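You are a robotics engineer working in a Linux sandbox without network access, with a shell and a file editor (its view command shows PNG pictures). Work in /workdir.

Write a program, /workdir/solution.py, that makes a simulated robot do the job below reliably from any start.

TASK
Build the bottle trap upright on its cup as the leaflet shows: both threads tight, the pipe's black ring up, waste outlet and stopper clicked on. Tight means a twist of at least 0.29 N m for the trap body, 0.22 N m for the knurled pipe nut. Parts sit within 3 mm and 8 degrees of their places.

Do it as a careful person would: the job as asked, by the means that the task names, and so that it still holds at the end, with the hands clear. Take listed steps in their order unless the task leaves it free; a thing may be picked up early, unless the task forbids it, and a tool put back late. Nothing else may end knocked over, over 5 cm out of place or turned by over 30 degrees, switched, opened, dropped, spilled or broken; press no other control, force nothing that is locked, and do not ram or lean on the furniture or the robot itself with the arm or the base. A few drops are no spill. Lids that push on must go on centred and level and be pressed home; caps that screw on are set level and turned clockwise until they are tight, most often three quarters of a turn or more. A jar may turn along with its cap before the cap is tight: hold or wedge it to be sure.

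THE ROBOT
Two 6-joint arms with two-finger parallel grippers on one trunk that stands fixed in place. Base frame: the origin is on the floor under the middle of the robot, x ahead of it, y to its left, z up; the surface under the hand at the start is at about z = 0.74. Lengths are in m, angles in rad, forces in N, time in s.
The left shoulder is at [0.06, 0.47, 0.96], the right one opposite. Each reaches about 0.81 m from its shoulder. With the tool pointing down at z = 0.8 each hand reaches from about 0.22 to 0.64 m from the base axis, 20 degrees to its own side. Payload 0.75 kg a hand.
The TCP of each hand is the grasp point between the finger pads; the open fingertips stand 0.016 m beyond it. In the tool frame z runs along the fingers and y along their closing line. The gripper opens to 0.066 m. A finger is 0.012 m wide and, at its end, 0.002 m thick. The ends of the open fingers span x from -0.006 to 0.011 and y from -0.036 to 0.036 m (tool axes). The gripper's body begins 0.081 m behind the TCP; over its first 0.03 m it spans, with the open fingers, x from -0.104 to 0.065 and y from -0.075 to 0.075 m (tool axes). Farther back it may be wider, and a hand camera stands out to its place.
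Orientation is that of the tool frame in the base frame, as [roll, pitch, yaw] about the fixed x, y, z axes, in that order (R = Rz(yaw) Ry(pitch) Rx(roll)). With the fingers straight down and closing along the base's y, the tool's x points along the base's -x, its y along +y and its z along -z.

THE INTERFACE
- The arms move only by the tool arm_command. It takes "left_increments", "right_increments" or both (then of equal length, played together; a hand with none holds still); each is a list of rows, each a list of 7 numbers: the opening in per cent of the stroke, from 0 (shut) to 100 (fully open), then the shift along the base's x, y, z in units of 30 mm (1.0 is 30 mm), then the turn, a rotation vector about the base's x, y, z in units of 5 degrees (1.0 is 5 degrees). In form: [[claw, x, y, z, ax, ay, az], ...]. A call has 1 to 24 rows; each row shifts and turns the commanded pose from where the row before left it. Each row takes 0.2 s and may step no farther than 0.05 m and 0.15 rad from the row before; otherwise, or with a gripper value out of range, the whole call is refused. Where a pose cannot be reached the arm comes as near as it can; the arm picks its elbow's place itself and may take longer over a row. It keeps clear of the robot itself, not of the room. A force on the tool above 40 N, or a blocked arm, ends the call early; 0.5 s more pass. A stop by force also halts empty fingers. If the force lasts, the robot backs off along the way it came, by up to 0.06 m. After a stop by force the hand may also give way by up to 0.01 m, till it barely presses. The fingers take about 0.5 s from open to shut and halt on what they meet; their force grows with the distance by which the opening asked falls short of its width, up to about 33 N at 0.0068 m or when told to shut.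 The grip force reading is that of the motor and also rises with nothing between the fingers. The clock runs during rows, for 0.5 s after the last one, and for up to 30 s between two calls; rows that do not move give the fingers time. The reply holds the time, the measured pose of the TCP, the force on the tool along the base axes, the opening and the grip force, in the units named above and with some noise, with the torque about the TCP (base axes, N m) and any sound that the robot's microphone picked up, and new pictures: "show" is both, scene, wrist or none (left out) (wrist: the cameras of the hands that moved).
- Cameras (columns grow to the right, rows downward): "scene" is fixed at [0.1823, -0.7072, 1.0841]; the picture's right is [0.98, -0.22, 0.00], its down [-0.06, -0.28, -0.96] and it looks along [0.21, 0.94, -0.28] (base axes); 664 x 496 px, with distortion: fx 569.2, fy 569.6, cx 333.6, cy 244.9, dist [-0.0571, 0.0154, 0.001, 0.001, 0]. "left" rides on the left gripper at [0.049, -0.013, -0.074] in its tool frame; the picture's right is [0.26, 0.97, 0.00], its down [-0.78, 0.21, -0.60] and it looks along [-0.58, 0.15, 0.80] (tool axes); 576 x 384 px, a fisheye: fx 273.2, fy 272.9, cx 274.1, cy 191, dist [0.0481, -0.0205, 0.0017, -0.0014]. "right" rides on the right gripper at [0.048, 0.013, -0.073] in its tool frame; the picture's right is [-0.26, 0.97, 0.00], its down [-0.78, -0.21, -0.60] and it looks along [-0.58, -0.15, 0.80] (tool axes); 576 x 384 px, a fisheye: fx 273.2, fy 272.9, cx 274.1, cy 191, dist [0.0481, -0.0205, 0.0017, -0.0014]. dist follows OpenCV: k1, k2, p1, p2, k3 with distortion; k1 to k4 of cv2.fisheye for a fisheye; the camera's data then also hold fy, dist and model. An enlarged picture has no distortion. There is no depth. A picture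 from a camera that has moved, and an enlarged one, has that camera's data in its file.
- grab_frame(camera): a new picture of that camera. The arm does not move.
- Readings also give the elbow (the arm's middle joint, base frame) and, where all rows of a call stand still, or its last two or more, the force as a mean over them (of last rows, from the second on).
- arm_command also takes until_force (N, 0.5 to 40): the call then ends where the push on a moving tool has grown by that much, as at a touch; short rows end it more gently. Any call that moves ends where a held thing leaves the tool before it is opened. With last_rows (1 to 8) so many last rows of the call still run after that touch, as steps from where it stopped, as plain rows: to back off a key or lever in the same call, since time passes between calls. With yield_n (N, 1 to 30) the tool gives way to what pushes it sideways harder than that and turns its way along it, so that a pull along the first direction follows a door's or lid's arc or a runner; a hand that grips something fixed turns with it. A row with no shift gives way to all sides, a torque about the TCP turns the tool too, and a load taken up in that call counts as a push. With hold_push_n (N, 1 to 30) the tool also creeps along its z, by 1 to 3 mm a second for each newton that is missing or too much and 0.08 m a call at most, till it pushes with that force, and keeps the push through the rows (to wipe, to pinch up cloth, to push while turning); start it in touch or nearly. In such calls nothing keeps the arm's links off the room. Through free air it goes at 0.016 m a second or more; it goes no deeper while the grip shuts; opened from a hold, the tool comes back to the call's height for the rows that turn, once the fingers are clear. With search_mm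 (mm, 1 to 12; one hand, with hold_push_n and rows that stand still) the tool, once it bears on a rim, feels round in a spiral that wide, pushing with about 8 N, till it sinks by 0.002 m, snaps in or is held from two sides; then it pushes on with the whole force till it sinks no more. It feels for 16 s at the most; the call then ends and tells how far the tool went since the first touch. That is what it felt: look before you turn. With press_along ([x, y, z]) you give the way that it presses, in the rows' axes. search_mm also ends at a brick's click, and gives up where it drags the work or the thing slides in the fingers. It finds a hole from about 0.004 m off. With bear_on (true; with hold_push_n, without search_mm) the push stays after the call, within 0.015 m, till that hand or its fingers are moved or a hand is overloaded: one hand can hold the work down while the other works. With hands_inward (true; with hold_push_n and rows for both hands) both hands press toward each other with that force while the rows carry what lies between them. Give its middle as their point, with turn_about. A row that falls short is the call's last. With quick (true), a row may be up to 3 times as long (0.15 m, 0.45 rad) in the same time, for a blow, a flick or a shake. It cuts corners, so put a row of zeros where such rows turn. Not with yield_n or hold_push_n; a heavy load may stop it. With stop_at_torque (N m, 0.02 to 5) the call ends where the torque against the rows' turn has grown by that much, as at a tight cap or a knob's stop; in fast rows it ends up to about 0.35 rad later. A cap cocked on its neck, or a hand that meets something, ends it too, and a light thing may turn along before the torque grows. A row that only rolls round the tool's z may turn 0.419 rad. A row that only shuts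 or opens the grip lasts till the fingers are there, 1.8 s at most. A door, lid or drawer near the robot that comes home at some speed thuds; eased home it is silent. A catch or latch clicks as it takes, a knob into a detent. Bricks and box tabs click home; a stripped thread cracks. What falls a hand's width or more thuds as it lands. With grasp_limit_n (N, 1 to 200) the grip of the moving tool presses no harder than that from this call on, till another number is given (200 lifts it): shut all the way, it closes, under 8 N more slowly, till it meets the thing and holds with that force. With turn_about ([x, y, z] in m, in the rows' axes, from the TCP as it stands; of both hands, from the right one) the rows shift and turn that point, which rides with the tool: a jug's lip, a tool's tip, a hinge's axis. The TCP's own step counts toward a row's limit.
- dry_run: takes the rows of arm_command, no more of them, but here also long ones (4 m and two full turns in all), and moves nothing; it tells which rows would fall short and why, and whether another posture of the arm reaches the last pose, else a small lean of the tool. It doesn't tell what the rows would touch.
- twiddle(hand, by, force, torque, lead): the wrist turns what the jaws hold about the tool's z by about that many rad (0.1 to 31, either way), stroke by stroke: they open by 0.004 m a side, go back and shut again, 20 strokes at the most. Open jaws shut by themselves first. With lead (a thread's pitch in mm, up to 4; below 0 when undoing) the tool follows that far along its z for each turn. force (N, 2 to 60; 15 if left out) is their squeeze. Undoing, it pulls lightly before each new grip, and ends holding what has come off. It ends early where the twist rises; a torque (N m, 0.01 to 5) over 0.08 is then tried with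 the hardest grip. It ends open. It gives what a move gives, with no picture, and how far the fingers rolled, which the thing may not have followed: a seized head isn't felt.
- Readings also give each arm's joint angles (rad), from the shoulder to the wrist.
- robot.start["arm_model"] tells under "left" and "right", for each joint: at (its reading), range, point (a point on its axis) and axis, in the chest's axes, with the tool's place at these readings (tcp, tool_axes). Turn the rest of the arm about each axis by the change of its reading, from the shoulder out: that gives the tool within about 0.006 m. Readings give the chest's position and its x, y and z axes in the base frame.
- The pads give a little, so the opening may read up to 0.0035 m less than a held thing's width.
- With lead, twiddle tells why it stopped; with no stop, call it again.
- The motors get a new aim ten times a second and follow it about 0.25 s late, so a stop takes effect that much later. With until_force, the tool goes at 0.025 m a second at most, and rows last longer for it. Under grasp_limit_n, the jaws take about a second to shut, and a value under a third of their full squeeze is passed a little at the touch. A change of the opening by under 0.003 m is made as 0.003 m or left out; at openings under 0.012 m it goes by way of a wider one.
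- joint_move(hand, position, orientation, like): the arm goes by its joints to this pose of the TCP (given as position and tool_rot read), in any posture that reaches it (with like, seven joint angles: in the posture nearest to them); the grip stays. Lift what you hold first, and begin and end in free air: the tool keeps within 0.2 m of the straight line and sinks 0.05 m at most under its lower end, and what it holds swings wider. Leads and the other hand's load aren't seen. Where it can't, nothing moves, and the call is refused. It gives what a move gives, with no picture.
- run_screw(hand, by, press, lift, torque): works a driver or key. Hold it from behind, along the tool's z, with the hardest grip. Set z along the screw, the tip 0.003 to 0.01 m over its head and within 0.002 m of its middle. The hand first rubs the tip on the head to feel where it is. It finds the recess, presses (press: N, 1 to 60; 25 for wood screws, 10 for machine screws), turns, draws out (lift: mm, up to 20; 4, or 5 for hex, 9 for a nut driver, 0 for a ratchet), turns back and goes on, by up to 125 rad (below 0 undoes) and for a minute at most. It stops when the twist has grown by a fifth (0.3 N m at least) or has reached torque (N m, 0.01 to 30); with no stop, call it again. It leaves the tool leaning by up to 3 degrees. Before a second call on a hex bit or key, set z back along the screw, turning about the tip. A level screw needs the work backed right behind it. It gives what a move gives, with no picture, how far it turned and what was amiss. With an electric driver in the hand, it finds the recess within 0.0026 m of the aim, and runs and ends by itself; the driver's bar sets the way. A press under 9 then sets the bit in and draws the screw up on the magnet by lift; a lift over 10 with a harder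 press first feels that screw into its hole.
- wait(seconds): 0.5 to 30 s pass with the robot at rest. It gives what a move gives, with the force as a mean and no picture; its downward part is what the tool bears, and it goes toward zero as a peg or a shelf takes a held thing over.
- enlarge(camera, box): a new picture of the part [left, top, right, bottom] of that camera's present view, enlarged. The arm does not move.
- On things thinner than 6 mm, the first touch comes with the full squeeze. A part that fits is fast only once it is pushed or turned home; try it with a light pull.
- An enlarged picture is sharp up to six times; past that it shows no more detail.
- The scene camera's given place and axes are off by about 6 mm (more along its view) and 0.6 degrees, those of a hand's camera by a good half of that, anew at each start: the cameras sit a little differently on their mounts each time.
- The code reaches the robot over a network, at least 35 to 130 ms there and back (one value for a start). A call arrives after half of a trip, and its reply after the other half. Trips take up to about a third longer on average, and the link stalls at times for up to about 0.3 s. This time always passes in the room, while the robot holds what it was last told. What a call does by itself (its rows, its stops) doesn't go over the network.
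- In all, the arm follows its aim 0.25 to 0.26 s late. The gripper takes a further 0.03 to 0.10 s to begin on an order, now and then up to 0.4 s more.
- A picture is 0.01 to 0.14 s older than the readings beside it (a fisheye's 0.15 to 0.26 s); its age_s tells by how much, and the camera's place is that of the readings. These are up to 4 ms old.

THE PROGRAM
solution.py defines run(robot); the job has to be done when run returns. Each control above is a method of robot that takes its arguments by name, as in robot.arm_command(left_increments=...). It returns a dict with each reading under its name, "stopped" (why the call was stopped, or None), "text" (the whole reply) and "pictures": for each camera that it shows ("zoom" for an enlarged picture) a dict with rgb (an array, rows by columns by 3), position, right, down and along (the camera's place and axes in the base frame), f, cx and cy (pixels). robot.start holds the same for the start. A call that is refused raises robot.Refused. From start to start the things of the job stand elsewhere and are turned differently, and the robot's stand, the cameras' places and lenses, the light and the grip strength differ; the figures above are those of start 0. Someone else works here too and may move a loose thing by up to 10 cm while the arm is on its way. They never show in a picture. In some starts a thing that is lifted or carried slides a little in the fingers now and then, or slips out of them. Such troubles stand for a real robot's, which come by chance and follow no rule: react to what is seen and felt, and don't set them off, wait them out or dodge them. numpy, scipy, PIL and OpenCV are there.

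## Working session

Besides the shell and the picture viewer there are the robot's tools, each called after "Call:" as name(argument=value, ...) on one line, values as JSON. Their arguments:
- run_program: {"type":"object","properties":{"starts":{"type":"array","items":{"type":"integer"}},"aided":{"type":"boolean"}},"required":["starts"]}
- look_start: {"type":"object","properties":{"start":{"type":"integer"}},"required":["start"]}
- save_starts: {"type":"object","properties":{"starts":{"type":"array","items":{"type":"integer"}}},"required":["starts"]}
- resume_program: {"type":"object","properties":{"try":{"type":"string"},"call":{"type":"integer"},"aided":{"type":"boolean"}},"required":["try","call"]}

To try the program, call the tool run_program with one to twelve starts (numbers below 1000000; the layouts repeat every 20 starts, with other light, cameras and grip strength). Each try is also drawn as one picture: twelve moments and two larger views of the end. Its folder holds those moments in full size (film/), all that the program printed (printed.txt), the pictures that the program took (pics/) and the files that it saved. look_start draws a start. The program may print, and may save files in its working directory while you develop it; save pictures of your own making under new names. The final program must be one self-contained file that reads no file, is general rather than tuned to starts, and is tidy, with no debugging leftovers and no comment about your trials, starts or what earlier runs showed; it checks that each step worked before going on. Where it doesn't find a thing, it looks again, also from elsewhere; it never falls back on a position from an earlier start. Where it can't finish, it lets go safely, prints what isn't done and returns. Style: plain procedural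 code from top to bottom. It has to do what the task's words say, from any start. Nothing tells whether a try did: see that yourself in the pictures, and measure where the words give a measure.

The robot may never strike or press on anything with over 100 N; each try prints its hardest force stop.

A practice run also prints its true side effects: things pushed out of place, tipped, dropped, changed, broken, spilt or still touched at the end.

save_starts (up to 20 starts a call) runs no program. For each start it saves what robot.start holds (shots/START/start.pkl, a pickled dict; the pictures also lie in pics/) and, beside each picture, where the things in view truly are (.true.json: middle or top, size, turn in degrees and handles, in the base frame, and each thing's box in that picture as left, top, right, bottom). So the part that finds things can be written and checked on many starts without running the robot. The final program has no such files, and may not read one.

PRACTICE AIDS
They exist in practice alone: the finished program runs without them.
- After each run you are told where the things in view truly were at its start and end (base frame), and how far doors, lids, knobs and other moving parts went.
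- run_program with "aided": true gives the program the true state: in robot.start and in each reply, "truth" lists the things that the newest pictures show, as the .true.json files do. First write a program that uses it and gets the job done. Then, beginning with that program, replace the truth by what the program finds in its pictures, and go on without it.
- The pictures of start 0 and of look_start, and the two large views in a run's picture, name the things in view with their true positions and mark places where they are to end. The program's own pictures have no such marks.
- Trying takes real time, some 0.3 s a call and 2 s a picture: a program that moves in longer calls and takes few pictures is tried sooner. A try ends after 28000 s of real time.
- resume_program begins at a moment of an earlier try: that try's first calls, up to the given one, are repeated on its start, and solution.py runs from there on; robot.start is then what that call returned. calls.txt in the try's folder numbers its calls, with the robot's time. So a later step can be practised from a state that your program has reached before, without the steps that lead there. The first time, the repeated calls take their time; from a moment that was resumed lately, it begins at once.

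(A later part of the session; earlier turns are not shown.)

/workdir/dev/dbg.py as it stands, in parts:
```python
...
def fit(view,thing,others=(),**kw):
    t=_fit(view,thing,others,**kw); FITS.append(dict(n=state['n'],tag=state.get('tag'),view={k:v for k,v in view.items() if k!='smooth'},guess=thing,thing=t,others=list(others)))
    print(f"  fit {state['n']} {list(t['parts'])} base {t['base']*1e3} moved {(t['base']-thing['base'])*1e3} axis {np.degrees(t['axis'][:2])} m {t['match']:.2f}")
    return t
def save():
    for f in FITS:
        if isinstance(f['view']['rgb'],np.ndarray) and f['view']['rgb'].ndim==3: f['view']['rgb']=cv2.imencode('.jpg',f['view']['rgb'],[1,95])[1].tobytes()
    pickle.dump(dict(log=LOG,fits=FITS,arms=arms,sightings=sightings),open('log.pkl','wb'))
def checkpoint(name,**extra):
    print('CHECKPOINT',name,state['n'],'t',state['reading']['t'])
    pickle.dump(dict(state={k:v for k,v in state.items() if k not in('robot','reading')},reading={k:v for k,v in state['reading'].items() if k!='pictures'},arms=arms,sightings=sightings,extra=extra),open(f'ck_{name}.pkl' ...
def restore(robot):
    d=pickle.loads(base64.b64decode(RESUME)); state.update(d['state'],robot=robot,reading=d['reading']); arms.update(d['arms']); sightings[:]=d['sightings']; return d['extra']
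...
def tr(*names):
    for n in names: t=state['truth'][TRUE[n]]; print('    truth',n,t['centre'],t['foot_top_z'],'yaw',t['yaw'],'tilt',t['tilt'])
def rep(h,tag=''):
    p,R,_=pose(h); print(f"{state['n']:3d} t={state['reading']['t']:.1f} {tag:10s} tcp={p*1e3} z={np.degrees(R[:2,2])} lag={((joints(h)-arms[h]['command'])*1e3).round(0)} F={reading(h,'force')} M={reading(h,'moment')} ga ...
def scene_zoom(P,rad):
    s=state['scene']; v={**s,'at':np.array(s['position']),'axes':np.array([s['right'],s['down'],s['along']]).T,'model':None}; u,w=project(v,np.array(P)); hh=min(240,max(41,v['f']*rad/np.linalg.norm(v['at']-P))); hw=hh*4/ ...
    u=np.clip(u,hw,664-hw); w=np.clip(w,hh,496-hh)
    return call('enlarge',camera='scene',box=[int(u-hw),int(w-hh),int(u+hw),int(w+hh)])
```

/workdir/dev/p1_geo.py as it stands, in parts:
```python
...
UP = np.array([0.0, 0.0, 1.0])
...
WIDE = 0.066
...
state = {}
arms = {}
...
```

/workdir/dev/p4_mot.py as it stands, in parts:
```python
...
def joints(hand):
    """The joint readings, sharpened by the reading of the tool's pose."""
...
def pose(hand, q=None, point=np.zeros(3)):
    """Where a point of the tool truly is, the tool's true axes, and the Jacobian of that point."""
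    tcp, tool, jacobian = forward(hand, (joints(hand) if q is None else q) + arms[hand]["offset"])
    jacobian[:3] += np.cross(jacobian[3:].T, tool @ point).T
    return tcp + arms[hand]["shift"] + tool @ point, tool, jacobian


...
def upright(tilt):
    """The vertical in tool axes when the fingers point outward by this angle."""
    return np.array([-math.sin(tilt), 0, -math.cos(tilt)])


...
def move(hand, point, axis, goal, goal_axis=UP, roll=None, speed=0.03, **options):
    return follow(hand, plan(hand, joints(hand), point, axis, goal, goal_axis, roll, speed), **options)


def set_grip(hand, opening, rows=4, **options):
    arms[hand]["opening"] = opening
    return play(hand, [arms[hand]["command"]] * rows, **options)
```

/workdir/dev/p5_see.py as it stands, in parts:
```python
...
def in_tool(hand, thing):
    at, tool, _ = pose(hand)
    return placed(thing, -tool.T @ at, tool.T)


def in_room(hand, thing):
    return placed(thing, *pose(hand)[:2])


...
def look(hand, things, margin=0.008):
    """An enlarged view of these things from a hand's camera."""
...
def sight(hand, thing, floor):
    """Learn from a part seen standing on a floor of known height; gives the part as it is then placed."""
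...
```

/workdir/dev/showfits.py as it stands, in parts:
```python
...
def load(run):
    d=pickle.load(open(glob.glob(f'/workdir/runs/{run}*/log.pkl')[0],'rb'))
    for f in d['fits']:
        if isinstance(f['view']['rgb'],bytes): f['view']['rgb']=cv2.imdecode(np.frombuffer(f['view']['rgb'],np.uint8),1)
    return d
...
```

```bash
cd /workdir; cat dev/p4_mot.py dev/p5_see.py dev/dbg.py dev/e6.py dev/mk.sh
```

```text
def call(name, **arguments):
    reply = getattr(state["robot"], name)(**arguments)
    if "left_position" in reply:
        state["reading"] = reply
    return reply


def reading(hand, name):
    return state["reading"][hand + "_" + name]


def set_up_arm(hand):
    start = state["robot"].start
    model, chest, picture = start["arm_model"][hand], np.array(start["chest position"]), start["pictures"][hand]
    axes = np.delete(model["axis"], 2, 0)
    tool = Rotation.from_euler("xyz", start[hand + "_tool_rot"]).as_matrix()
    arms[hand] = {
        "home": np.delete(model["at"], 2), "range": np.delete(model["range"], 2, 0),
        "points": np.delete(model["point"], 2, 0) + chest, "axes": axes / np.linalg.norm(axes, axis=1)[:, None],
        "tcp": model["tcp"] + chest, "tool": nearest_rotation(np.transpose(model["tool_axes"])),
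        "spin": np.sign(axes[5] @ model["tool_axes"][2]), "offset": np.zeros(6), "shift": np.zeros(3),
        "sag": np.array([2.0, 15.0, 8.0, 0.0, -2.0, 0.0]) / 1000, "friction": np.array([4.0, 17.0, 11.0, 8.0, 8.0, 5.0]) / 1000,
        "doubt": np.tile(np.diag([25e-6, 4e-6]), (6, 1, 1)), "opening": WIDE, "held": None,
        "eye": tool.T @ (np.array(picture["position"]) - start[hand + "_position"]),
        "eye_axes": nearest_rotation(tool.T @ np.transpose([picture["right"], picture["down"], picture["along"]])),
    }


def forward(hand, q):
    """Tool position, tool axes and Jacobian as the robot reckons them at these joint angles."""
    arm = arms[hand]
    rotation, shift, axes, points = np.eye(3), np.zeros(3), [], []
    for point, axis, step in zip(arm["points"], arm["axes"], turn(arm["axes"] * (q - arm["home"])[:, None])):
        axes.append(rotation @ axis)
        points.append(rotation @ point + shift)
        shift = shift + rotation @ (point - step @ point)
        rotation = rotation @ step
    tcp = rotation @ arm["tcp"] + shift
    return tcp, rotation @ arm["tool"], np.vstack([np.cross(axes, tcp - np.array(points)).T, np.transpose(axes)])


def joints(hand):
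    """The joint readings, sharpened by the reading of the tool's pose."""
    q = np.delete(reading(hand, "joint angles"), 2)
    tcp, tool, jacobian = forward(hand, q)
    error = np.r_[reading(hand, "position") - tcp, turn_between(tool, Rotation.from_euler("xyz", reading(hand, "tool_rot")).as_matrix())]
    weighted = jacobian.T * [16, 16, 16, 1, 1, 1]
    return q + np.linalg.solve(weighted @ jacobian + np.eye(6), weighted @ error)


def pose(hand, q=None, point=np.zeros(3)):
    """Where a point of the tool truly is, the tool's true axes, and the Jacobian of that point."""
    tcp, tool, jacobian = forward(hand, (joints(hand) if q is None else q) + arms[hand]["offset"])
    jacobian[:3] += np.cross(jacobian[3:].T, tool @ point).T
    return tcp + arms[hand]["shift"] + tool @ point, tool, jacobian


def solve(hand, q, point, axis, goal, goal_axis=UP):
    """Joint angles that bring a point and an axis of the tool to their goals, the wrist's roll kept."""
    q = np.array(q, float)
    for _ in range(30):
        at, tool, jacobian = pose(hand, q, point)
        a = np.vstack([jacobian[:3, :5], 0.3 * np.cross(jacobian[3:, :5].T, tool @ axis).T])
        step = np.linalg.solve(a.T @ a + 1e-4 * np.eye(5), a.T @ np.r_[goal - at, 0.3 * (goal_axis - tool @ axis)])
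        q[:5] += step * min(1, 0.4 / (np.abs(step).max() + 1e-12))
        q[2] = max(q[2], 0.2)
        if np.abs(step).max() < 3e-5:
            break
    return q


def anchor(hand):
    """Make the commanded pose known by a joint move to where the arm is."""
    q = joints(hand) - arms[hand]["sag"]
    tcp, tool, _ = forward(hand, q)
    call("joint_move", hand=hand, position=tcp.tolist(), orientation=Rotation.from_matrix(tool).as_euler("xyz").tolist(), like=np.insert(q, 2, 0).tolist())
    arms[hand]["command"] = q


def play(hand, commands, **options):
    """Send commanded joint angles as rows of tool increments."""
    arm = arms[hand]
    claw = float(np.clip(arm["opening"] / WIDE * 100, 0, 100))
    rows, reached = [], []
    last = arm["command"]
    before = forward(hand, last)
    for command in commands:
        goal = forward(hand, command)
        count = int(max(np.linalg.norm(goal[0] - before[0]) / 0.04, np.linalg.norm(turn_between(before[1], goal[1])) / 0.14)) + 1
        for k in range(1, count + 1):
            reached.append(last + (command - last) * k / count)
            after = forward(hand, reached[-1])
            rows.append([claw, *((after[0] - before[0]) / 0.03).tolist(), *(np.degrees(turn_between(before[1], after[1])) / 5).tolist()])
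            before = after
        last = command
    for first in range(0, len(rows), 24):
        reply = call("arm_command", **{hand + "_increments": rows[first:first + 24]}, show="none", **options)
        arm["command"] = reached[min(first + 24, len(rows)) - 1]
        if reply["stopped"]:
            arm["command"] = joints(hand)
            break
    return reply


def follow(hand, path, least=0.001, learn=True, push=0.0, **options):
    """Lead the joints along a path, commanding each ahead by its friction and sag and by a downward push."""
    arm = arms[hand]
    begin = joints(hand)
    mark, command, commands = begin.copy(), arm["command"], []
    way = np.where(np.abs(path[0] - begin) > least, np.sign(path[0] - begin), 0)
    load = -push * pose(hand, begin)[2][2] / STIFFNESS
    for k, q in enumerate(path):
        ahead = path[min(k + 1, len(path) - 1)]
        way = np.where(np.abs(ahead - mark) > least, np.sign(ahead - mark), way)
        mark = np.where(np.abs(ahead - mark) > least, q, mark)
        command = np.where(way != 0, q - arm["sag"] + way * arm["friction"] + load, command)
        commands.append(command)
    reply = play(hand, commands + [command], **options)
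    if learn and not reply["stopped"]:
        now = joints(hand)
        travel = np.abs(now - begin)[1:5].max()
        for j in np.flatnonzero(way):
            if j in (3, 5) and abs(now[4]) < 0.25:
                continue
            arm["doubt"][j] += np.diag([2e-6 + (0.03 * travel) ** 2, 1e-6 + (0.01 * travel) ** 2])
            h = np.array([1, -way[j]])
            surprise = np.clip(now[j] - command[j] - h @ [arm["sag"][j], arm["friction"][j]], -0.015, 0.015)
            gain = arm["doubt"][j] @ h / (h @ arm["doubt"][j] @ h + 1.5e-6)
            arm["sag"][j] += gain[0] * surprise
            arm["friction"][j] = np.clip(arm["friction"][j] + gain[1] * surprise, 0.002, 0.04)
            arm["doubt"][j] -= np.outer(gain, h @ arm["doubt"][j])
    return reply


def upright(tilt):
    """The vertical in tool axes when the fingers point outward by this angle."""
    return np.array([-math.sin(tilt), 0, -math.cos(tilt)])


def plan(hand, q, point, axis, goal, goal_axis=UP, roll=None, speed=0.03):
    """Joint angles along a straight way of a point of the tool, starting and ending gently."""
    at, tool, _ = pose(hand, q, point)
    swing = Rotation.align_vectors([goal_axis], [tool @ axis])[0].as_rotvec()
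    first_roll = q[5]
    spin = 0 if roll is None else roll * arms[hand]["spin"] - arms[hand]["offset"][5] - q[5]
    count = int(1.5 * max(np.linalg.norm(goal - at) / speed, np.linalg.norm(swing) / 0.1, abs(spin) / 0.13)) + 2
    path = []
    for share in np.arange(1, count + 1) / count:
        share = share * share * (3 - 2 * share)
        q = solve(hand, np.r_[q[:5], first_roll + share * spin], point, axis, at + share * (goal - at), turn(share * swing) @ tool @ axis)
        path.append(q)
    return path


def move(hand, point, axis, goal, goal_axis=UP, roll=None, speed=0.03, **options):
    return follow(hand, plan(hand, joints(hand), point, axis, goal, goal_axis, roll, speed), **options)


def set_grip(hand, opening, rows=4, **options):
    arms[hand]["opening"] = opening
    return play(hand, [arms[hand]["command"]] * rows, **options)


def placed(thing, origin, axes):
    """A thing given in a frame, in the frame in which that one has this origin and these axes."""
    spout = thing.get("spout")
    return {**thing, "base": origin + axes @ thing["base"], "axis": axes @ thing["axis"], "spout": None if spout is None else axes @ spout}


def in_tool(hand, thing):
    at, tool, _ = pose(hand)
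    return placed(thing, -tool.T @ at, tool.T)


def in_room(hand, thing):
    return placed(thing, *pose(hand)[:2])


def hand_view(hand, picture):
    at, tool, _ = pose(hand)
    fingers = [(at + side * tool[:, 1] * reading(hand, "finger_gap") / 2, tool * [1, side, 1]) for side in (-1, 1)]
    return make_view(picture, at + tool @ arms[hand]["eye"], tool @ arms[hand]["eye_axes"], fingers)


def look(hand, things, margin=0.008):
    """An enlarged view of these things from a hand's camera."""
    at, tool, _ = pose(hand)
    lens = {**state["lenses"][hand], "at": at + tool @ arms[hand]["eye"], "axes": tool @ arms[hand]["eye_axes"]}
    ring = np.array([[math.cos(angle), math.sin(angle), 0] for angle in np.arange(12) * math.pi / 6])
    pixels = project(lens, np.vstack([base + z * axis + (r + margin) * ring for thing in things for name, base, axis in solids(thing) if name != "spout" for r, z in PROFILES[name]]))
    low, high = pixels.min(0), pixels.max(0)
    half = int(np.clip((high - low).max() / 2 + 6, 40, 150))
    u, v = np.clip((low + high) / 2, half, [576 - half, 384 - half]).astype(int).tolist()
    return hand_view(hand, call("enlarge", camera=hand, box=[u - half, v - half, u + half, v + half])["pictures"]["zoom"])


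def calibrate_mount(hand):
    picture = call("enlarge", camera=hand, box=[140, 60, 420, 340])["pictures"]["zoom"]
    eye, match = find_mount(picture, arms[hand]["eye"], arms[hand]["eye_axes"], reading(hand, "finger_gap"))
    if match > 0.7:
        arms[hand]["eye"] = eye
    return match > 0.7


def calibrate_joints():
    """Fit the offsets of the joint readings so that all sightings of standing parts agree, upright and at their heights."""
    marks = sorted({sighting["mark"] for sighting in sightings})
    spread = np.array(([0.03, 0.015, 0.015, 0.05, 0.04, 0.05] + [0.002] * 3) * 2)
    places = np.zeros((len(marks), 2))
    for round_ in range(4):
        rows = [np.eye(18, 18 + 2 * len(marks)) / spread[:, None]]
        errors = [-np.concatenate([arms[hand][key] for hand in HANDS for key in ("offset", "shift")]) / spread]
        for sighting in sightings:
            at, tool, jacobian = pose(sighting["hand"], sighting["q"], sighting["point"])
            axis, first, mark = tool @ sighting["axis"], 9 * HANDS.index(sighting["hand"]), marks.index(sighting["mark"])
            row = np.zeros((5, 18 + 2 * len(marks)))
            row[:3, first:first + 9] = np.hstack([jacobian[:3], np.eye(3)])
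            row[3:, first:first + 6] = np.cross(jacobian[3:].T, axis).T[:2]
            row[:2, 18 + 2 * mark:20 + 2 * mark] = -np.eye(2)
            error = (np.r_[places[mark], sighting["height"], 0, 0] - np.r_[at, axis[:2]]) / sighting["spread"]
            weight = 1 / np.sqrt(1 + (error / 2.5) ** 2) if round_ else np.ones(5)
            rows.append(row * (weight / sighting["spread"])[:, None])
            errors.append(error * weight)
        step = np.linalg.lstsq(np.vstack(rows), np.concatenate(errors), rcond=None)[0]
        places += step[18:].reshape(-1, 2)
        for hand, part in zip(HANDS, (step[:9], step[9:18])):
            arms[hand]["offset"] += part[:6]
            arms[hand]["shift"] += part[6:]


def sight(hand, thing, floor):
    """Learn from a part seen standing on a floor of known height; gives the part as it is then placed."""
    local, height = in_tool(hand, thing), height_of(thing)
    point = local["base"] + height * local["axis"]
    distance = np.linalg.norm(point - arms[hand]["eye"])
    sightings.append({"hand": hand, "q": joints(hand), "point": point, "axis": local["axis"], "mark": thing["mark"], "height": floor + height,
                      "spread": np.array([0.0003 + 0.005 * distance] * 2 + [0.0006 + 0.008 * distance] + [0.005 if height > 0.03 else 0.01] * 2)})
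    calibrate_joints()
    return in_room(hand, local)


def new_mark():
    state["marks"] = state.get("marks", 0) + 1
    return state["marks"]

import pickle,copy,base64
np.set_printoptions(precision=2, suppress=True, linewidth=220)
TRUE={'cup':'trap cup','seal':'cup seal','washer':'pipe washer','body':'trap body','pipe':'inlet pipe','nut':'knurled pipe nut','outlet':'waste outlet','sieve':'hair sieve','stopper':'mushroom stopper'}
LOG=[]; FITS=[]; _call=call; _fit=fit
def call(name, **kw):
    r=_call(name, **kw); state['n']=state.get('n',0)+1
    LOG.append(dict(n=state['n'],name=name,tag=state.get('tag'),kw=kw,r={k:v for k,v in r.items() if k!='pictures'},cmd={h:arms[h].get('command') for h in arms}))
    if r.get('truth'): state['truth']={**state.get('truth',{}),**{t['name']:t for t in r['truth']}}
    if r['stopped']: print('STOP',state['n'],r['stopped'])
    extra=[l for l in r['text'].split('\n') if l and not l.startswith(('left_','right_','t:','chest','left joints','right joints','stops so far')) and name not in('enlarge','grab_frame')]
    if extra: print('  TEXT',state['n'],extra)
    return r
def fit(view,thing,others=(),**kw):
    t=_fit(view,thing,others,**kw); FITS.append(dict(n=state['n'],tag=state.get('tag'),view={k:v for k,v in view.items() if k!='smooth'},guess=thing,thing=t,others=list(others)))
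    print(f"  fit {state['n']} {list(t['parts'])} base {t['base']*1e3} moved {(t['base']-thing['base'])*1e3} axis {np.degrees(t['axis'][:2])} m {t['match']:.2f}")
    return t
def save():
    for f in FITS:
        if isinstance(f['view']['rgb'],np.ndarray) and f['view']['rgb'].ndim==3: f['view']['rgb']=cv2.imencode('.jpg',f['view']['rgb'],[1,95])[1].tobytes()
    pickle.dump(dict(log=LOG,fits=FITS,arms=arms,sightings=sightings),open('log.pkl','wb'))
def checkpoint(name,**extra):
    print('CHECKPOINT',name,state['n'],'t',state['reading']['t'])
    pickle.dump(dict(state={k:v for k,v in state.items() if k not in('robot','reading')},reading={k:v for k,v in state['reading'].items() if k!='pictures'},arms=arms,sightings=sightings,extra=extra),open(f'ck_{name}.pkl','wb'))
def restore(robot):
    d=pickle.loads(base64.b64decode(RESUME)); state.update(d['state'],robot=robot,reading=d['reading']); arms.update(d['arms']); sightings[:]=d['sightings']; return d['extra']
def init(robot):
    state.update(robot=robot,reading=robot.start,n=0,lenses={h:{k:v for k,v in robot.start['pictures'][h].items() if k!='rgb'} for h in HANDS},scene={k:v for k,v in robot.start['pictures']['scene'].items() if k!='rgb'})
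    if 'truth' in robot.start: state['truth']={t['name']:t for t in robot.start['truth']}
    for h in HANDS: set_up_arm(h)
def true_thing(n):
    t=state['truth'][TRUE[n]]; y=np.radians(t['yaw']); s=np.array([np.cos(y),np.sin(y),0]); b=np.array([*t['centre'][:2],t['foot_top_z'][0]])
    return dict(parts={n:0.},base=b-s*0.0135*(n=='body'),axis=UP,spout=s,mark=new_mark())
def tr(*names):
    for n in names: t=state['truth'][TRUE[n]]; print('    truth',n,t['centre'],t['foot_top_z'],'yaw',t['yaw'],'tilt',t['tilt'])
def rep(h,tag=''):
    p,R,_=pose(h); print(f"{state['n']:3d} t={state['reading']['t']:.1f} {tag:10s} tcp={p*1e3} z={np.degrees(R[:2,2])} lag={((joints(h)-arms[h]['command'])*1e3).round(0)} F={reading(h,'force')} M={reading(h,'moment')} gap={reading(h,'finger_gap')} grip={reading(h,'grasp_force')}")
def scene_zoom(P,rad):
    s=state['scene']; v={**s,'at':np.array(s['position']),'axes':np.array([s['right'],s['down'],s['along']]).T,'model':None}; u,w=project(v,np.array(P)); hh=min(240,max(41,v['f']*rad/np.linalg.norm(v['at']-P))); hw=hh*4/3
    u=np.clip(u,hw,664-hw); w=np.clip(w,hh,496-hh)
    return call('enlarge',camera='scene',box=[int(u-hw),int(w-hh),int(u+hw),int(w+hh)])
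O=np.zeros(3)
def run(robot):
    try: main(robot)
    finally: save()
def approach(h,th,tilt,tip,zgrip,roll=0,hover=0.035):
    floor=th['base'][2]; H=height_of(th); P=np.array([0.002 if tilt else 0,0,tip])
    for up in (H+0.07,H+hover):
        move(h,P,upright(tilt),np.r_[th['base'][:2],floor+up],roll=roll)
        th=sight(h,fit(look(h,[th],0.02),th,span=0.02),floor); print('  offsets',np.degrees(arms[h]['offset']),arms[h]['shift']*1e3,th['base']*1e3)
    move(h,P,upright(tilt),th['base']+UP*(H+0.008),speed=0.012); rep(h,'above')
    th=sight(h,fit(look(h,[th]),th),floor)
    move(h,P,upright(tilt),th['base']+UP*zgrip,speed=0.008); rep(h,'at grip'); print('  err',(pose(h,None,P)[0]-th['base']-UP*zgrip)*1e3)
    return th
def main(robot):
    init(robot)
    for h in HANDS: anchor(h); print(h,calibrate_mount(h),arms[h]['eye']*1e3)
    move('right',O,upright(0),np.array([0.3,-0.35,1.0]),roll=0)
    h='left'; cup=true_thing('cup')
    for tilt,up in ((0.5,0.15),(0,0.12)):
        move(h,O,upright(tilt),cup['base']+UP*up,roll=0); call('grab_frame',camera=h); tr('cup')
        cup=sight(h,fit(look(h,[cup],0.025),cup,span=0.025),TABLE); print('  offsets',np.degrees(arms[h]['offset']),arms[h]['shift']*1e3,cup['base']*1e3)
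    seal=approach(h,true_thing('seal'),0,0.016,-0.003)
    checkpoint('seal',cup=cup,seal=seal)
    for lim in (3,8,20):
        set_grip(h,0,8,grasp_limit_n=lim); rep(h,f'grip {lim}'); s=fit(look(h,[seal]),seal)
    set_grip(h,0,8,grasp_limit_n=6); rep(h)
    held=in_tool(h,s); move(h,held['base'],held['axis'],s['base']+UP*0.10,speed=0.02); rep(h,'lifted')
    held=in_tool(h,fit(look(h,[in_room(h,held)]),in_room(h,held))); print('held',held['base']*1e3,held['axis'])
    for up in (0.085,0.070,0.063,0.054,0.047):
        move(h,held['base'],held['axis'],cup['base']+UP*up,speed=0.025 if up>0.08 else 0.005); rep(h,f'over {up}')
        s=in_room(h,held); v=look(h,[s,cup]); s=fit(v,s,[cup],span=0.004,depth=0.004); cup=fit(v,cup,[s],span=0.006,depth=0.006); held=in_tool(h,s)
        print('  rel',(s['base']-cup['base'])*1e3); tr('cup','seal')
    set_grip(h,WIDE,6); scene_zoom(cup['base']+UP*0.05,0.06)
    move(h,O,upright(0),cup['base']+UP*0.11,speed=0.01); look(h,[cup]); tr('cup','seal')
    body=true_thing('body'); move(h,O,upright(0),np.r_[cup['base'][:2],0.9])
    checkpoint('body',cup=cup,body=body)
#!/bin/bash
# mk.sh [-r checkpoint.pkl] extra files...   (p1..p5 always first)
cd /workdir; R=""; if [ "$1" = "-r" ]; then R=$2; shift; shift; fi
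cat dev/p1_geo.py dev/p2_shapes.py dev/p3_vis.py dev/p4_mot.py dev/p5_see.py "$@" > solution.py
if [ -n "$R" ]; then echo "RESUME='$(base64 -w0 $R)'" >> solution.py; python3 -c "import pickle;print('resume at call',pickle.load(open('$R','rb'))['state']['n'])"; fi
python3 -m py_compile solution.py
```

```bash
cd /workdir; cat runs/008_start0/printed.txt | head -80; ls runs/008_start0/pics; cat dev/sheet.py; cat dev/lib.py; cat dev/showfits.py
```

```text
left True [ 53.23 -13.21 -74.07]
right True [ 53.69  14.07 -80.51]
    truth cup [0.449, 0.11, 0.77] [0.74, 0.8] yaw -66.0 tilt 0
  fit 8 ['cup'] base [447.82 103.31 743.13] moved [-1.18 -6.69  3.13] axis [0.49 3.16] m 0.83
  offsets [ 0.    0.01  0.09 -2.39  1.59 -1.28] [-0.    0.    0.15] [448.09 118.08 739.88]
    truth cup [0.449, 0.11, 0.77] [0.74, 0.8] yaw -66.0 tilt 0
  fit 11 ['cup'] base [445.6  115.55 740.01] moved [-2.49 -2.54  0.14] axis [0.72 0.93] m 0.77
  offsets [-0.   -0.02  0.14 -3.52  1.65  0.78] [-0.    0.    0.18] [449.31 120.36 740.03]
  fit 13 ['seal'] base [339.67 290.89 754.31] moved [-3.33  7.89  1.31] axis [ 0.89 -0.34] m 0.85
  offsets [-0.01 -0.05  0.21 -3.53  1.52  0.76] [ 0.   0.  -0.1] [339.89 290.84 753.94]
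  fit 15 ['seal'] base [339.72 290.65 753.16] moved [-0.16 -0.19 -0.78] axis [ 0.27 -0.05] m 0.85
  offsets [-0.01 -0.05  0.2  -3.54  1.5   0.78] [-0.   -0.   -0.16] [339.85 290.59 753.11]
 16 t=19.3 above      tcp=[339.28 290.52 780.54] z=[-0.16  0.06] lag=[-5.  4. -1.  2.  2. -0.] F=[0.1, -0.4, 2.4] M=[0.11, 0.06, 0.0] gap=0.066 grip=0.0
  fit 17 ['seal'] base [339.93 290.35 753.21] moved [ 0.08 -0.24  0.1 ] axis [-0.26  0.38] m 0.78
 18 t=21.1 at grip    tcp=[339.46 291.15 765.85] z=[-0.02  0.59] lag=[-1.  5. -2. -1.  8.  1.] F=[0.0, 0.3, 1.9] M=[0.08, 0.09, 0.03] gap=0.066 grip=0.0
  err [-0.4   0.89 -0.32]
CHECKPOINT seal 18 t 21.1
 19 t=25.5 grip 3     tcp=[339.79 292.06 764.64] z=[0.25 0.4 ] lag=[-4.  6.  3. -0. -4.  2.] F=[0.8, -1.0, 2.0] M=[0.01, 0.11, 0.01] gap=0.0357 grip=3.5
  fit 20 ['seal'] base [335.22 285.28 754.96] moved [-4.63 -5.14  1.79] axis [1.33 2.15] m 0.31
 21 t=27.8 grip 8     tcp=[338.87 292.85 764.62] z=[-0.03  0.64] lag=[-4.  6.  3. -2.  2.  0.] F=[-0.2, 1.2, 0.0] M=[-0.09, -0.12, 0.08] gap=0.0354 grip=6.4
  fit 22 ['seal'] base [339.26 286.5  746.24] moved [-0.59 -3.92 -6.93] axis [-1.55  2.39] m 0.30
 23 t=30.1 grip 20    tcp=[338.74 292.52 764.56] z=[-0.1   0.49] lag=[-5.  6.  3.  3.  2. -2.] F=[-0.3, 0.8, 5.4] M=[0.23, 0.01, -0.06] gap=0.0351 grip=18.7
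  fit 24 ['seal'] base [335.81 285.69 750.7 ] moved [-4.04 -4.74 -2.47] axis [-0.61  1.58] m 0.32
 25 t=32.5            tcp=[338.86 292.66 764.64] z=[-0.02  0.64] lag=[-3.  6.  2. -2.  2.  4.] F=[-0.6, 2.1, 4.4] M=[-0.04, 0.01, 0.07] gap=0.0354 grip=7.7
STOP 26 stopped in row 7 (left hand): the held thing left the tool; the commanded pose is now the measured one
  TEXT 26 ['stopped in row 7 (left hand): the held thing left the tool; the commanded pose is now the measured one']
 26 t=34.9 lifted     tcp=[339.98 289.6  847.53] z=[0.04 1.78] lag=[0. 0. 0. 0. 0. 0.] F=[1.0, -1.6, -1.9] M=[0.04, 0.06, -0.02] gap=0.0138 grip=0.0
  fit 27 ['seal'] base [325.6  288.24 829.66] moved [-11.16   5.25  -3.79] axis [-1.49  1.73] m 0.18
held [10.79 -9.71 17.81] [ 0.06  0.04 -1.  ]
 28 t=38.7 over 0.085 tcp=[466.6  117.75 846.38] z=[-0.34  3.08] lag=[-6. -1. 11.  2. -8. -3.] F=[-6.2, 5.4, 0.7] M=[-0.04, -0.1, -0.02] gap=0.0 grip=7.9
  fit 29 ['seal'] base [446.1  116.4  826.75] moved [-5.88 -2.26 -1.93] axis [-1.96  1.62] m 0.21
  fit 29 ['cup'] base [449.47 120.27 739.76] moved [ 0.16 -0.1  -0.27] axis [-0.01  0.1 ] m 0.78
  rel [-3.37 -3.86 86.99]
    truth cup [0.449, 0.11, 0.77] [0.74, 0.8] yaw -66.0 tilt 0
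    truth seal [0.349, 0.285, 0.752] [0.743, 0.761] yaw -103.0 tilt 10
 30 t=41.1 over 0.07  tcp=[469.7  120.26 829.18] z=[-2.2   4.45] lag=[  3.  -5.  18.  -1. -14.  -0.] F=[-3.5, 3.0, 1.1] M=[0.06, 0.08, -0.01] gap=0.0 grip=8.3
  fit 31 ['seal'] base [447.79 115.73 805.53] moved [-0.81 -3.38 -4.65] axis [-0.52  0.33] m 0.24
  fit 31 ['cup'] base [449.42 120.18 739.64] moved [-0.05 -0.08 -0.12] axis [-0.06  0.12] m 0.81
  rel [-1.62 -4.46 65.89]
    truth cup [0.449, 0.11, 0.77] [0.74, 0.8] yaw -66.0 tilt 0
    truth seal [0.349, 0.285, 0.752] [0.743, 0.761] yaw -103.0 tilt 10
 32 t=42.7 over 0.063 tcp=[472.74 125.69 825.07] z=[-2.84  4.83] lag=[  1.  -0.  11.  -2. -11.  -2.] F=[-7.4, 5.0, 0.9] M=[-0.04, -0.1, -0.02] gap=0.0 grip=8.2
  fit 33 ['seal'] base [449.99 121.76 793.85] moved [-0.65  0.66 -7.77] axis [2.03 1.56] m 0.36
  fit 33 ['cup'] base [449.6  120.22 739.71] moved [0.18 0.03 0.08] axis [-0.02  0.19] m 0.77
  rel [ 0.39  1.55 54.14]
    truth cup [0.449, 0.11, 0.77] [0.74, 0.8] yaw -66.0 tilt 0
    truth seal [0.349, 0.285, 0.752] [0.743, 0.761] yaw -103.0 tilt 10
 34 t=44.1 over 0.054 tcp=[470.2  120.98 821.59] z=[-0.64  6.33] lag=[-3. 32.  1.  4. -9.  1.] F=[1.4, -1.2, -2.6] M=[-0.11, -0.03, 0.01] gap=0.0 grip=8.0
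  fit 35 ['seal'] base [449.59 120.52 779.79] moved [ 1.14  1.87 -9.72] axis [-0.9   0.64] m 0.72
  fit 35 ['cup'] base [449.55 120.51 739.91] moved [-0.05  0.29  0.19] axis [-0.05  0.08] m 0.80
  rel [ 0.04  0.02 39.88]
    truth cup [0.449, 0.11, 0.77] [0.74, 0.8] yaw -66.0 tilt 0
    truth seal [0.349, 0.285, 0.752] [0.743, 0.761] yaw -103.0 tilt 10
 36 t=46.0 over 0.047 tcp=[470.44 120.17 827.81] z=[-1.75  6.9 ] lag=[  2.   1.  10.   1. -10.  -2.] F=[-5.9, 6.4, 0.3] M=[-0.04, -0.1, 0.01] gap=0.0 grip=8.1
  fit 37 ['seal'] base [449.34 122.95 786.1 ] moved [ 0.31  2.9  -0.3 ] axis [ 4.37 -0.67] m 0.33
  fit 37 ['cup'] base [449.56 120.39 739.79] moved [ 0.02 -0.11 -0.12] axis [-0.04  0.12] m 0.76
  rel [-0.23  2.56 46.32]
    truth cup [0.449, 0.11, 0.77] [0.74, 0.8] yaw -66.0 tilt 0
    truth seal [0.349, 0.285, 0.752] [0.743, 0.761] yaw -103.0 tilt 10
    truth cup [0.449, 0.11, 0.77] [0.74, 0.8] yaw -66.0 tilt 0
    truth seal [0.349, 0.285, 0.752] [0.743, 0.761] yaw -103.0 tilt 10
CHECKPOINT body 42 t 52.2
000_left.json
000_left.png
000_right.json
000_right.png
000_scene.json
000_scene.png
002_zoom.json
002_zoom.png
004_zoom.json
004_zoom.png
008_left.json
008_left.png
009_zoom.json
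009_zoom.png
012_left.json
012_left.png
013_zoom.json
013_zoom.png
015_zoom.json
015_zoom.png
018_zoom.json
018_zoom.png
020_zoom.json
020_zoom.png
024_zoom.json
024_zoom.png
026_zoom.json
026_zoom.png
028_zoom.json
028_zoom.png
032_zoom.json
032_zoom.png
035_zoom.json
035_zoom.png
037_zoom.json
037_zoom.png
039_zoom.json
039_zoom.png
042_zoom.json
042_zoom.png
044_zoom.json
044_zoom.png
046_zoom.json
046_zoom.png
049_zoom.json
049_zoom.png
import cv2, numpy as np, sys
def sheet(ims,cols,w,out='view/a.png',labels=None):
    t=[]
    for k,i in enumerate(ims):
        if isinstance(i,str): i=cv2.imread(i)
        i=cv2.resize(i,(w,int(round(i.shape[0]*w/i.shape[1]))),interpolation=cv2.INTER_AREA if i.shape[1]>w else cv2.INTER_CUBIC)
        if labels: cv2.putText(i,str(labels[k]),(4,16),0,0.5,(0,0,0),3); cv2.putText(i,str(labels[k]),(4,16),0,0.5,(0,255,255),1)
        t.append(i)
    rows=[]
    for k in range(0,len(t),cols):
        h=max(i.shape[0] for i in t[k:k+cols]); r=np.zeros((h,w*cols,3),np.uint8)
        for j,i in enumerate(t[k:k+cols]): r[:i.shape[0],j*w:j*w+w]=i
        rows.append(r)
    cv2.imwrite(out,np.vstack(rows))
if __name__=='__main__':
    fs=sys.argv[3:]; sheet(fs,int(sys.argv[1]),int(sys.argv[2]),labels=[f.split('/')[-1][:-4] for f in fs])
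# dev loader: exec this to get the program's functions plus helpers
import sys,pickle,json,os,glob; sys.path.insert(0,'/workdir/dev')
from sheet import sheet
from param_shapes import SYM,TRUE,FIXED
NAME={v:k for k,v in TRUE.items()}
for f in ('p1_geo','p2_shapes','p3_vis'):
    if os.path.exists(f'/workdir/dev/{f}.py'): exec(open(f'/workdir/dev/{f}.py').read())
np.set_printoptions(precision=2, suppress=True, linewidth=220)
def nominal(h):
    s=-1 if h=='left' else 1
    return np.array([48.4,12.8*s,-74.1])/1e3,nearest_rotation(np.array([[-0.2555*s,0.9667,0],[-0.776,-0.2055*s,-0.596],[-0.5765,-0.1525*s,0.803]]).T)
def overlay(view,things,sc=1,crop=None):
    im=cv2.resize(view['rgb'][...,::-1].copy(),None,fx=sc,fy=sc,interpolation=cv2.INTER_CUBIC); allp=[]
    for k,t in enumerate(things):
        pts,_=outline(view,t,0.0015,[o for o in things if o is not t]); px=(project(view,pts)+0.5)*sc-0.5; allp.append(px)
        for u,v in px: cv2.circle(im,(int(u*16),int(v*16)),14,[(0,0,255),(0,200,0),(255,0,255)][k%3],-1,cv2.LINE_AA,4)
    if crop and len(px:=np.vstack(allp)):
        c=(px.min(0)+px.max(0))/2; r=int((px.max(0)-px.min(0)).max()/2+12*sc); im=cv2.getRectSubPix(im,(2*r,2*r),(float(c[0]),float(c[1])))
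    return im
def pose_of(r,h): return np.array(r[h+'_position']),Rotation.from_euler('xyz',r[h+'_tool_rot']).as_matrix()
def hand_view(pic,r,h,eye):
    p,R=pose_of(r,h); g=r[h+'_finger_gap']
    return make_view(pic,p+R@eye,R@nominal(h)[1],[(p+R[:,1]*s*g/2,R*[1,s,1]) for s in (-1,1)])
exec(open('/workdir/dev/lib.py').read())
def load(run):
    d=pickle.load(open(glob.glob(f'/workdir/runs/{run}*/log.pkl')[0],'rb'))
    for f in d['fits']:
        if isinstance(f['view']['rgb'],bytes): f['view']['rgb']=cv2.imdecode(np.frombuffer(f['view']['rgb'],np.uint8),1)
    return d
if __name__=='__main__':
    d=load(sys.argv[1]); lo,hi=int(sys.argv[2]),int(sys.argv[3]); cols=int(sys.argv[4]) if len(sys.argv)>4 else 4; G={}
    for f in d['fits']:
        if lo<=f['n']<=hi: G.setdefault(f['n'],{})[tuple(f['thing']['parts'])]=f
    sheet([overlay(next(iter(g.values()))['view'],[f['thing'] for f in g.values()]) for g in G.values()],cols,min(576,2000//cols),labels=[f"{n} "+' '.join(f"{f['thing']['match']:.2f}" for f in g.values()) for n,g in G.items()])
```

```bash
cd /workdir; P=runs/008_start0/pics; python3 dev/sheet.py 3 520 $P/018_zoom.png $P/020_zoom.png $P/024_zoom.png $P/026_zoom.png $P/028_zoom.png $P/032_zoom.png
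```

```text
(no output)
```

View /workdir/view/a.png

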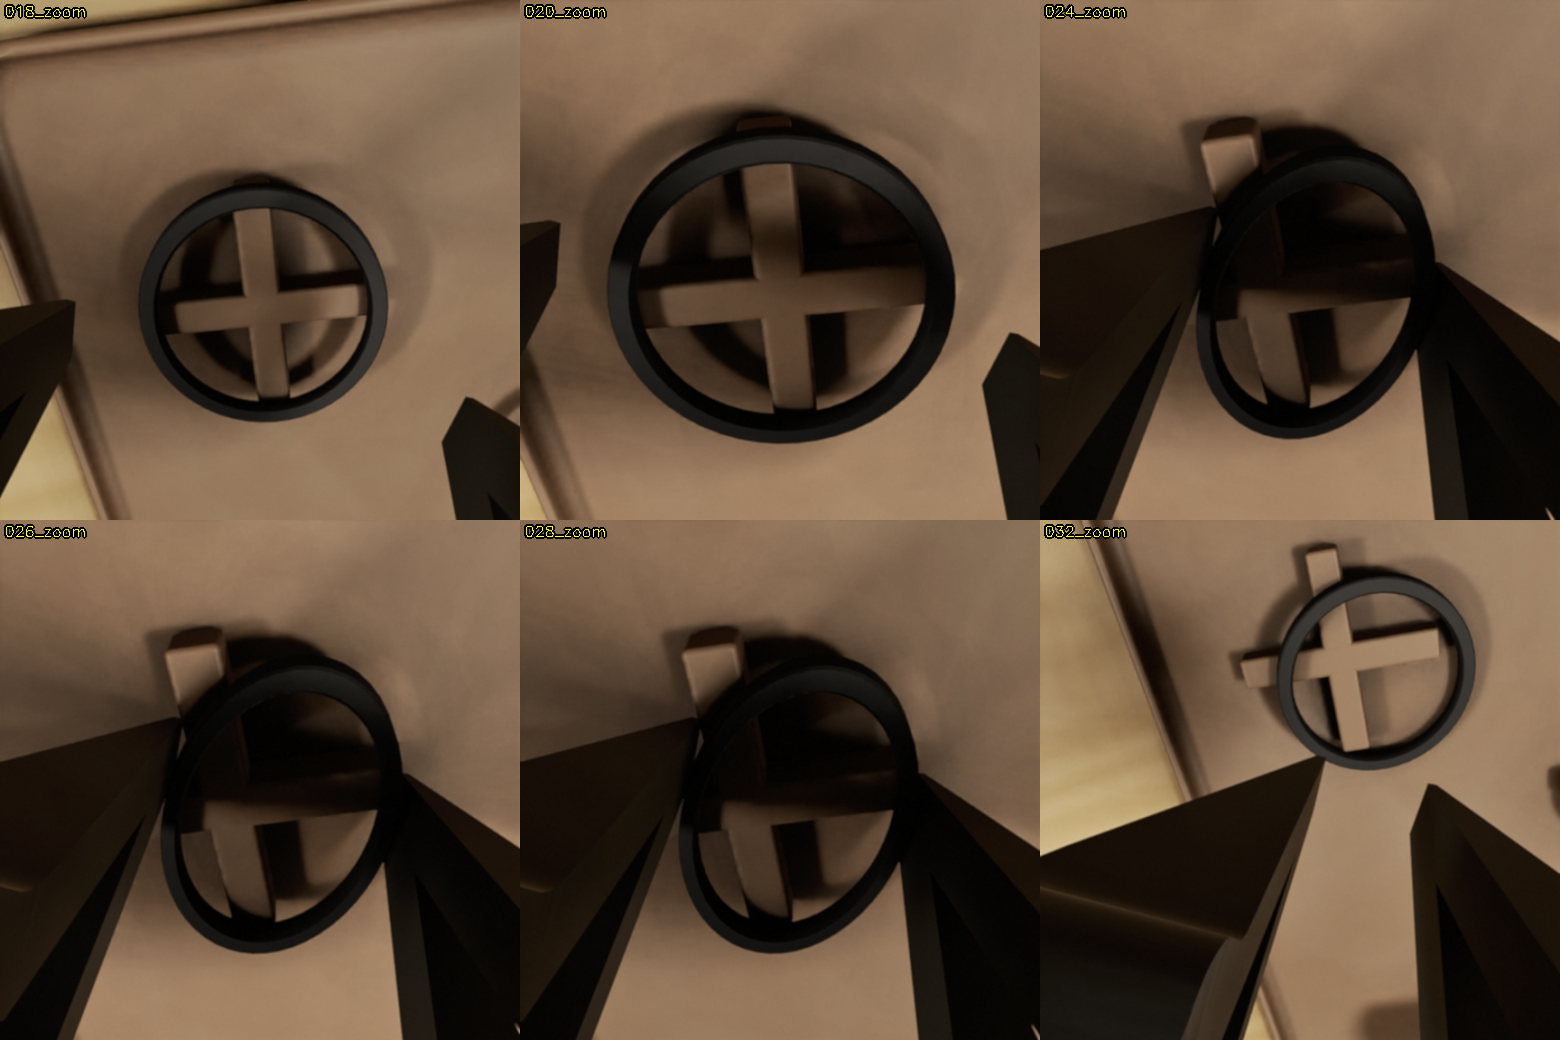

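```bash
cd /workdir
python3 - <<'E'
import pickle
d=pickle.load(open('runs/008_start0/ck_seal.pkl','rb'))
for k,v in d['state']['truth'].items(): print(k,v)
E
cat > dev/e7.py <<'E'
def roll_of(h):
    return (joints(h)[5]+arms[h]['offset'][5])*arms[h]['spin']
def closing_yaw(h):
    y=pose(h)[1][:,1]; return math.atan2(y[1],y[0])
def main(robot):
    ex=restore(robot); h='left'; cup,seal=ex['cup'],ex['seal']
    P=np.array([0.0034,0,0.016])
    tray=np.radians(state['truth']['brown trap tray']['yaw']); print('tray',np.degrees(tray),'closing',np.degrees(closing_yaw(h)),'roll',roll_of(h))
    move(h,P,upright(0),seal['base']+UP*0.015,speed=0.008); rep(h,'up')
    d=(tray-closing_yaw(h))%(math.pi/2)-math.pi/4
    move(h,P,upright(0),seal['base']+UP*0.015,roll=roll_of(h)-d); rep(h,'rolled'); print('closing',np.degrees(closing_yaw(h)))
    seal=sight(h,fit(look(h,[seal]),seal),0.753)
    move(h,P,upright(0),seal['base']-UP*0.002,speed=0.008); rep(h,'down'); print('  err',(pose(h,None,P)[0]-seal['base'])*1e3)
    checkpoint('seal45',cup=cup,seal=seal)
    for gap in (0.058,0.0545,0.051):
        set_grip(h,gap,4,grasp_limit_n=200); rep(h,f'grip {gap}'); s=fit(look(h,[seal]),seal)
    held=in_tool(h,s); move(h,held['base'],held['axis'],s['base']+UP*0.10,speed=0.02); rep(h,'lifted')
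    held=in_tool(h,fit(look(h,[in_room(h,held)]),in_room(h,held))); print('held',held['base']*1e3,held['axis']); tr('seal')
    for up in (0.085,0.070,0.063,0.054,0.047):
        move(h,held['base'],held['axis'],cup['base']+UP*up,speed=0.025 if up>0.08 else 0.005); rep(h,f'over {up}')
        s=in_room(h,held); v=look(h,[s,cup]); s=fit(v,s,[cup],span=0.004,depth=0.004); cup=fit(v,cup,[s],span=0.006,depth=0.006); held=in_tool(h,s)
        print('  rel',(s['base']-cup['base'])*1e3); tr('cup','seal')
    set_grip(h,WIDE,6); scene_zoom(cup['base']+UP*0.05,0.06)
    move(h,O,upright(0),cup['base']+UP*0.11,speed=0.01); look(h,[cup]); tr('cup','seal')
    checkpoint('body',cup=cup)
E
dev/mk.sh -r runs/008_start0/ck_seal.pkl dev/dbg.py dev/e7.py
```

```text
trap cup {'name': 'trap cup', 'centre': [0.449, 0.11, 0.77], 'size': [0.053, 0.053, 0.06], 'yaw': -66.0, 'tilt': 0, 'foot_top_z': [0.74, 0.8]}
cup seal {'name': 'cup seal', 'centre': [0.343, 0.283, 0.755], 'size': [0.053, 0.053, 0.005], 'yaw': -103.0, 'tilt': 0, 'foot_top_z': [0.753, 0.758]}
inlet pipe {'name': 'inlet pipe', 'centre': [0.486, -0.089, 0.795], 'size': [0.031, 0.031, 0.1], 'yaw': -78.0, 'tilt': 0, 'foot_top_z': [0.745, 0.845]}
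pipe washer {'name': 'pipe washer', 'centre': [0.409, 0.35, 0.756], 'size': [0.039, 0.039, 0.006], 'yaw': -103.0, 'tilt': 0, 'foot_top_z': [0.753, 0.759]}
hair sieve {'name': 'hair sieve', 'centre': [0.403, -0.108, 0.762], 'size': [0.031, 0.031, 0.034], 'yaw': -78.0, 'tilt': 0, 'foot_top_z': [0.745, 0.779]}
trap body {'name': 'trap body', 'centre': [0.51, 0.297, 0.783], 'size': [0.083, 0.054, 0.076], 'yaw': -103.0, 'tilt': 0, 'foot_top_z': [0.745, 0.821]}
knurled pipe nut {'name': 'knurled pipe nut', 'centre': [0.32, -0.126, 0.755], 'size': [0.049, 0.049, 0.02], 'yaw': -78.0, 'tilt': 0, 'foot_top_z': [0.745, 0.765]}
waste outlet {'name': 'waste outlet', 'centre': [0.46, -0.182, 0.765], 'size': [0.056, 0.056, 0.04], 'yaw': -78.0, 'tilt': 0, 'foot_top_z': [0.745, 0.785]}
mushroom stopper {'name': 'mushroom stopper', 'centre': [0.368, -0.203, 0.755], 'size': [0.054, 0.054, 0.019], 'yaw': -78.0, 'tilt': 0, 'foot_top_z': [0.745, 0.764]}
brown waste tray {'name': 'brown waste tray', 'centre': [0.407, -0.148, 0.745], 'size': [0.19, 0.28, 0.011], 'yaw': -78.0, 'tilt': 0, 'foot_top_z': [0.74, 0.751]}
brown trap tray {'name': 'brown trap tray', 'centre': [0.434, 0.303, 0.746], 'size': [0.19, 0.28, 0.013], 'yaw': -103.0, 'tilt': 0, 'foot_top_z': [0.74, 0.753]}
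bottle trap leaflet {'name': 'bottle trap leaflet', 'centre': [0.741, 0.095, 0.873], 'size': [0.42, 0.193, 0.265], 'yaw': -85.0, 'tilt': 0, 'foot_top_z': [0.74, 1.005]}
resume at call 18
```

Call:
resume_program(try="008_start0", call=18, aided=true)

```text
start 0: the program crashed; ended at 21 s after 0 calls; force stops 0; side effects: none; picture: runs/009_start0/film.png
truly, at the start (base frame, m): trap cup middle [0.449, 0.11, 0.77], turned -66.0 degrees; cup seal middle [0.343, 0.283, 0.755], turned -103.0 degrees; inlet pipe middle [0.486, -0.089, 0.795], turned -78.0 degrees; pipe washer middle [0.409, 0.35, 0.756], turned -103.0 degrees; hair sieve middle [0.403, -0.108, 0.762], turned -78.0 degrees; trap body middle [0.51, 0.297, 0.783], turned -103.0 degrees; knurled pipe nut middle [0.32, -0.126, 0.755], turned -78.0 degrees; waste outlet middle [0.46, -0.182, 0.765], turned -78.0 degrees; mushroom stopper middle [0.368, -0.203, 0.755], turned -78.0 degrees; brown waste tray middle [0.407, -0.148, 0.745], turned -78.0 degrees; brown trap tray middle [0.434, 0.303, 0.746], turned -103.0 degrees; bottle trap leaflet middle [0.741, 0.095, 0.873], turned -85.0 degrees
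truly, at the end (base frame, m): trap cup middle [0.449, 0.11, 0.77], turned -66.0 degrees; cup seal middle [0.343, 0.283, 0.755], turned -103.0 degrees; inlet pipe middle [0.486, -0.089, 0.795], turned -78.0 degrees; pipe washer middle [0.409, 0.35, 0.756], turned -103.0 degrees; hair sieve middle [0.403, -0.108, 0.762], turned -78.0 degrees; trap body middle [0.51, 0.297, 0.783], turned -103.0 degrees; knurled pipe nut middle [0.32, -0.126, 0.755], turned -78.0 degrees; waste outlet middle [0.46, -0.182, 0.765], turned -78.0 degrees; mushroom stopper middle [0.368, -0.203, 0.755], turned -78.0 degrees; brown trap tray middle [0.434, 0.303, 0.746], turned -103.0 degrees; brown waste tray middle [0.407, -0.148, 0.745], turned -78.0 degrees; bottle trap leaflet middle [0.741, 0.095, 0.873], turned -85.0 degrees
Traceback (most recent call last):
KeyError: 'run'
```

```bash
cd /workdir; cat >> dev/dbg.py <<'E'
O=np.zeros(3)
def run(robot):
    try: main(robot)
    finally: save()
E
dev/mk.sh -r runs/008_start0/ck_seal.pkl dev/dbg.py dev/e7.py
```

```text
resume at call 18
```

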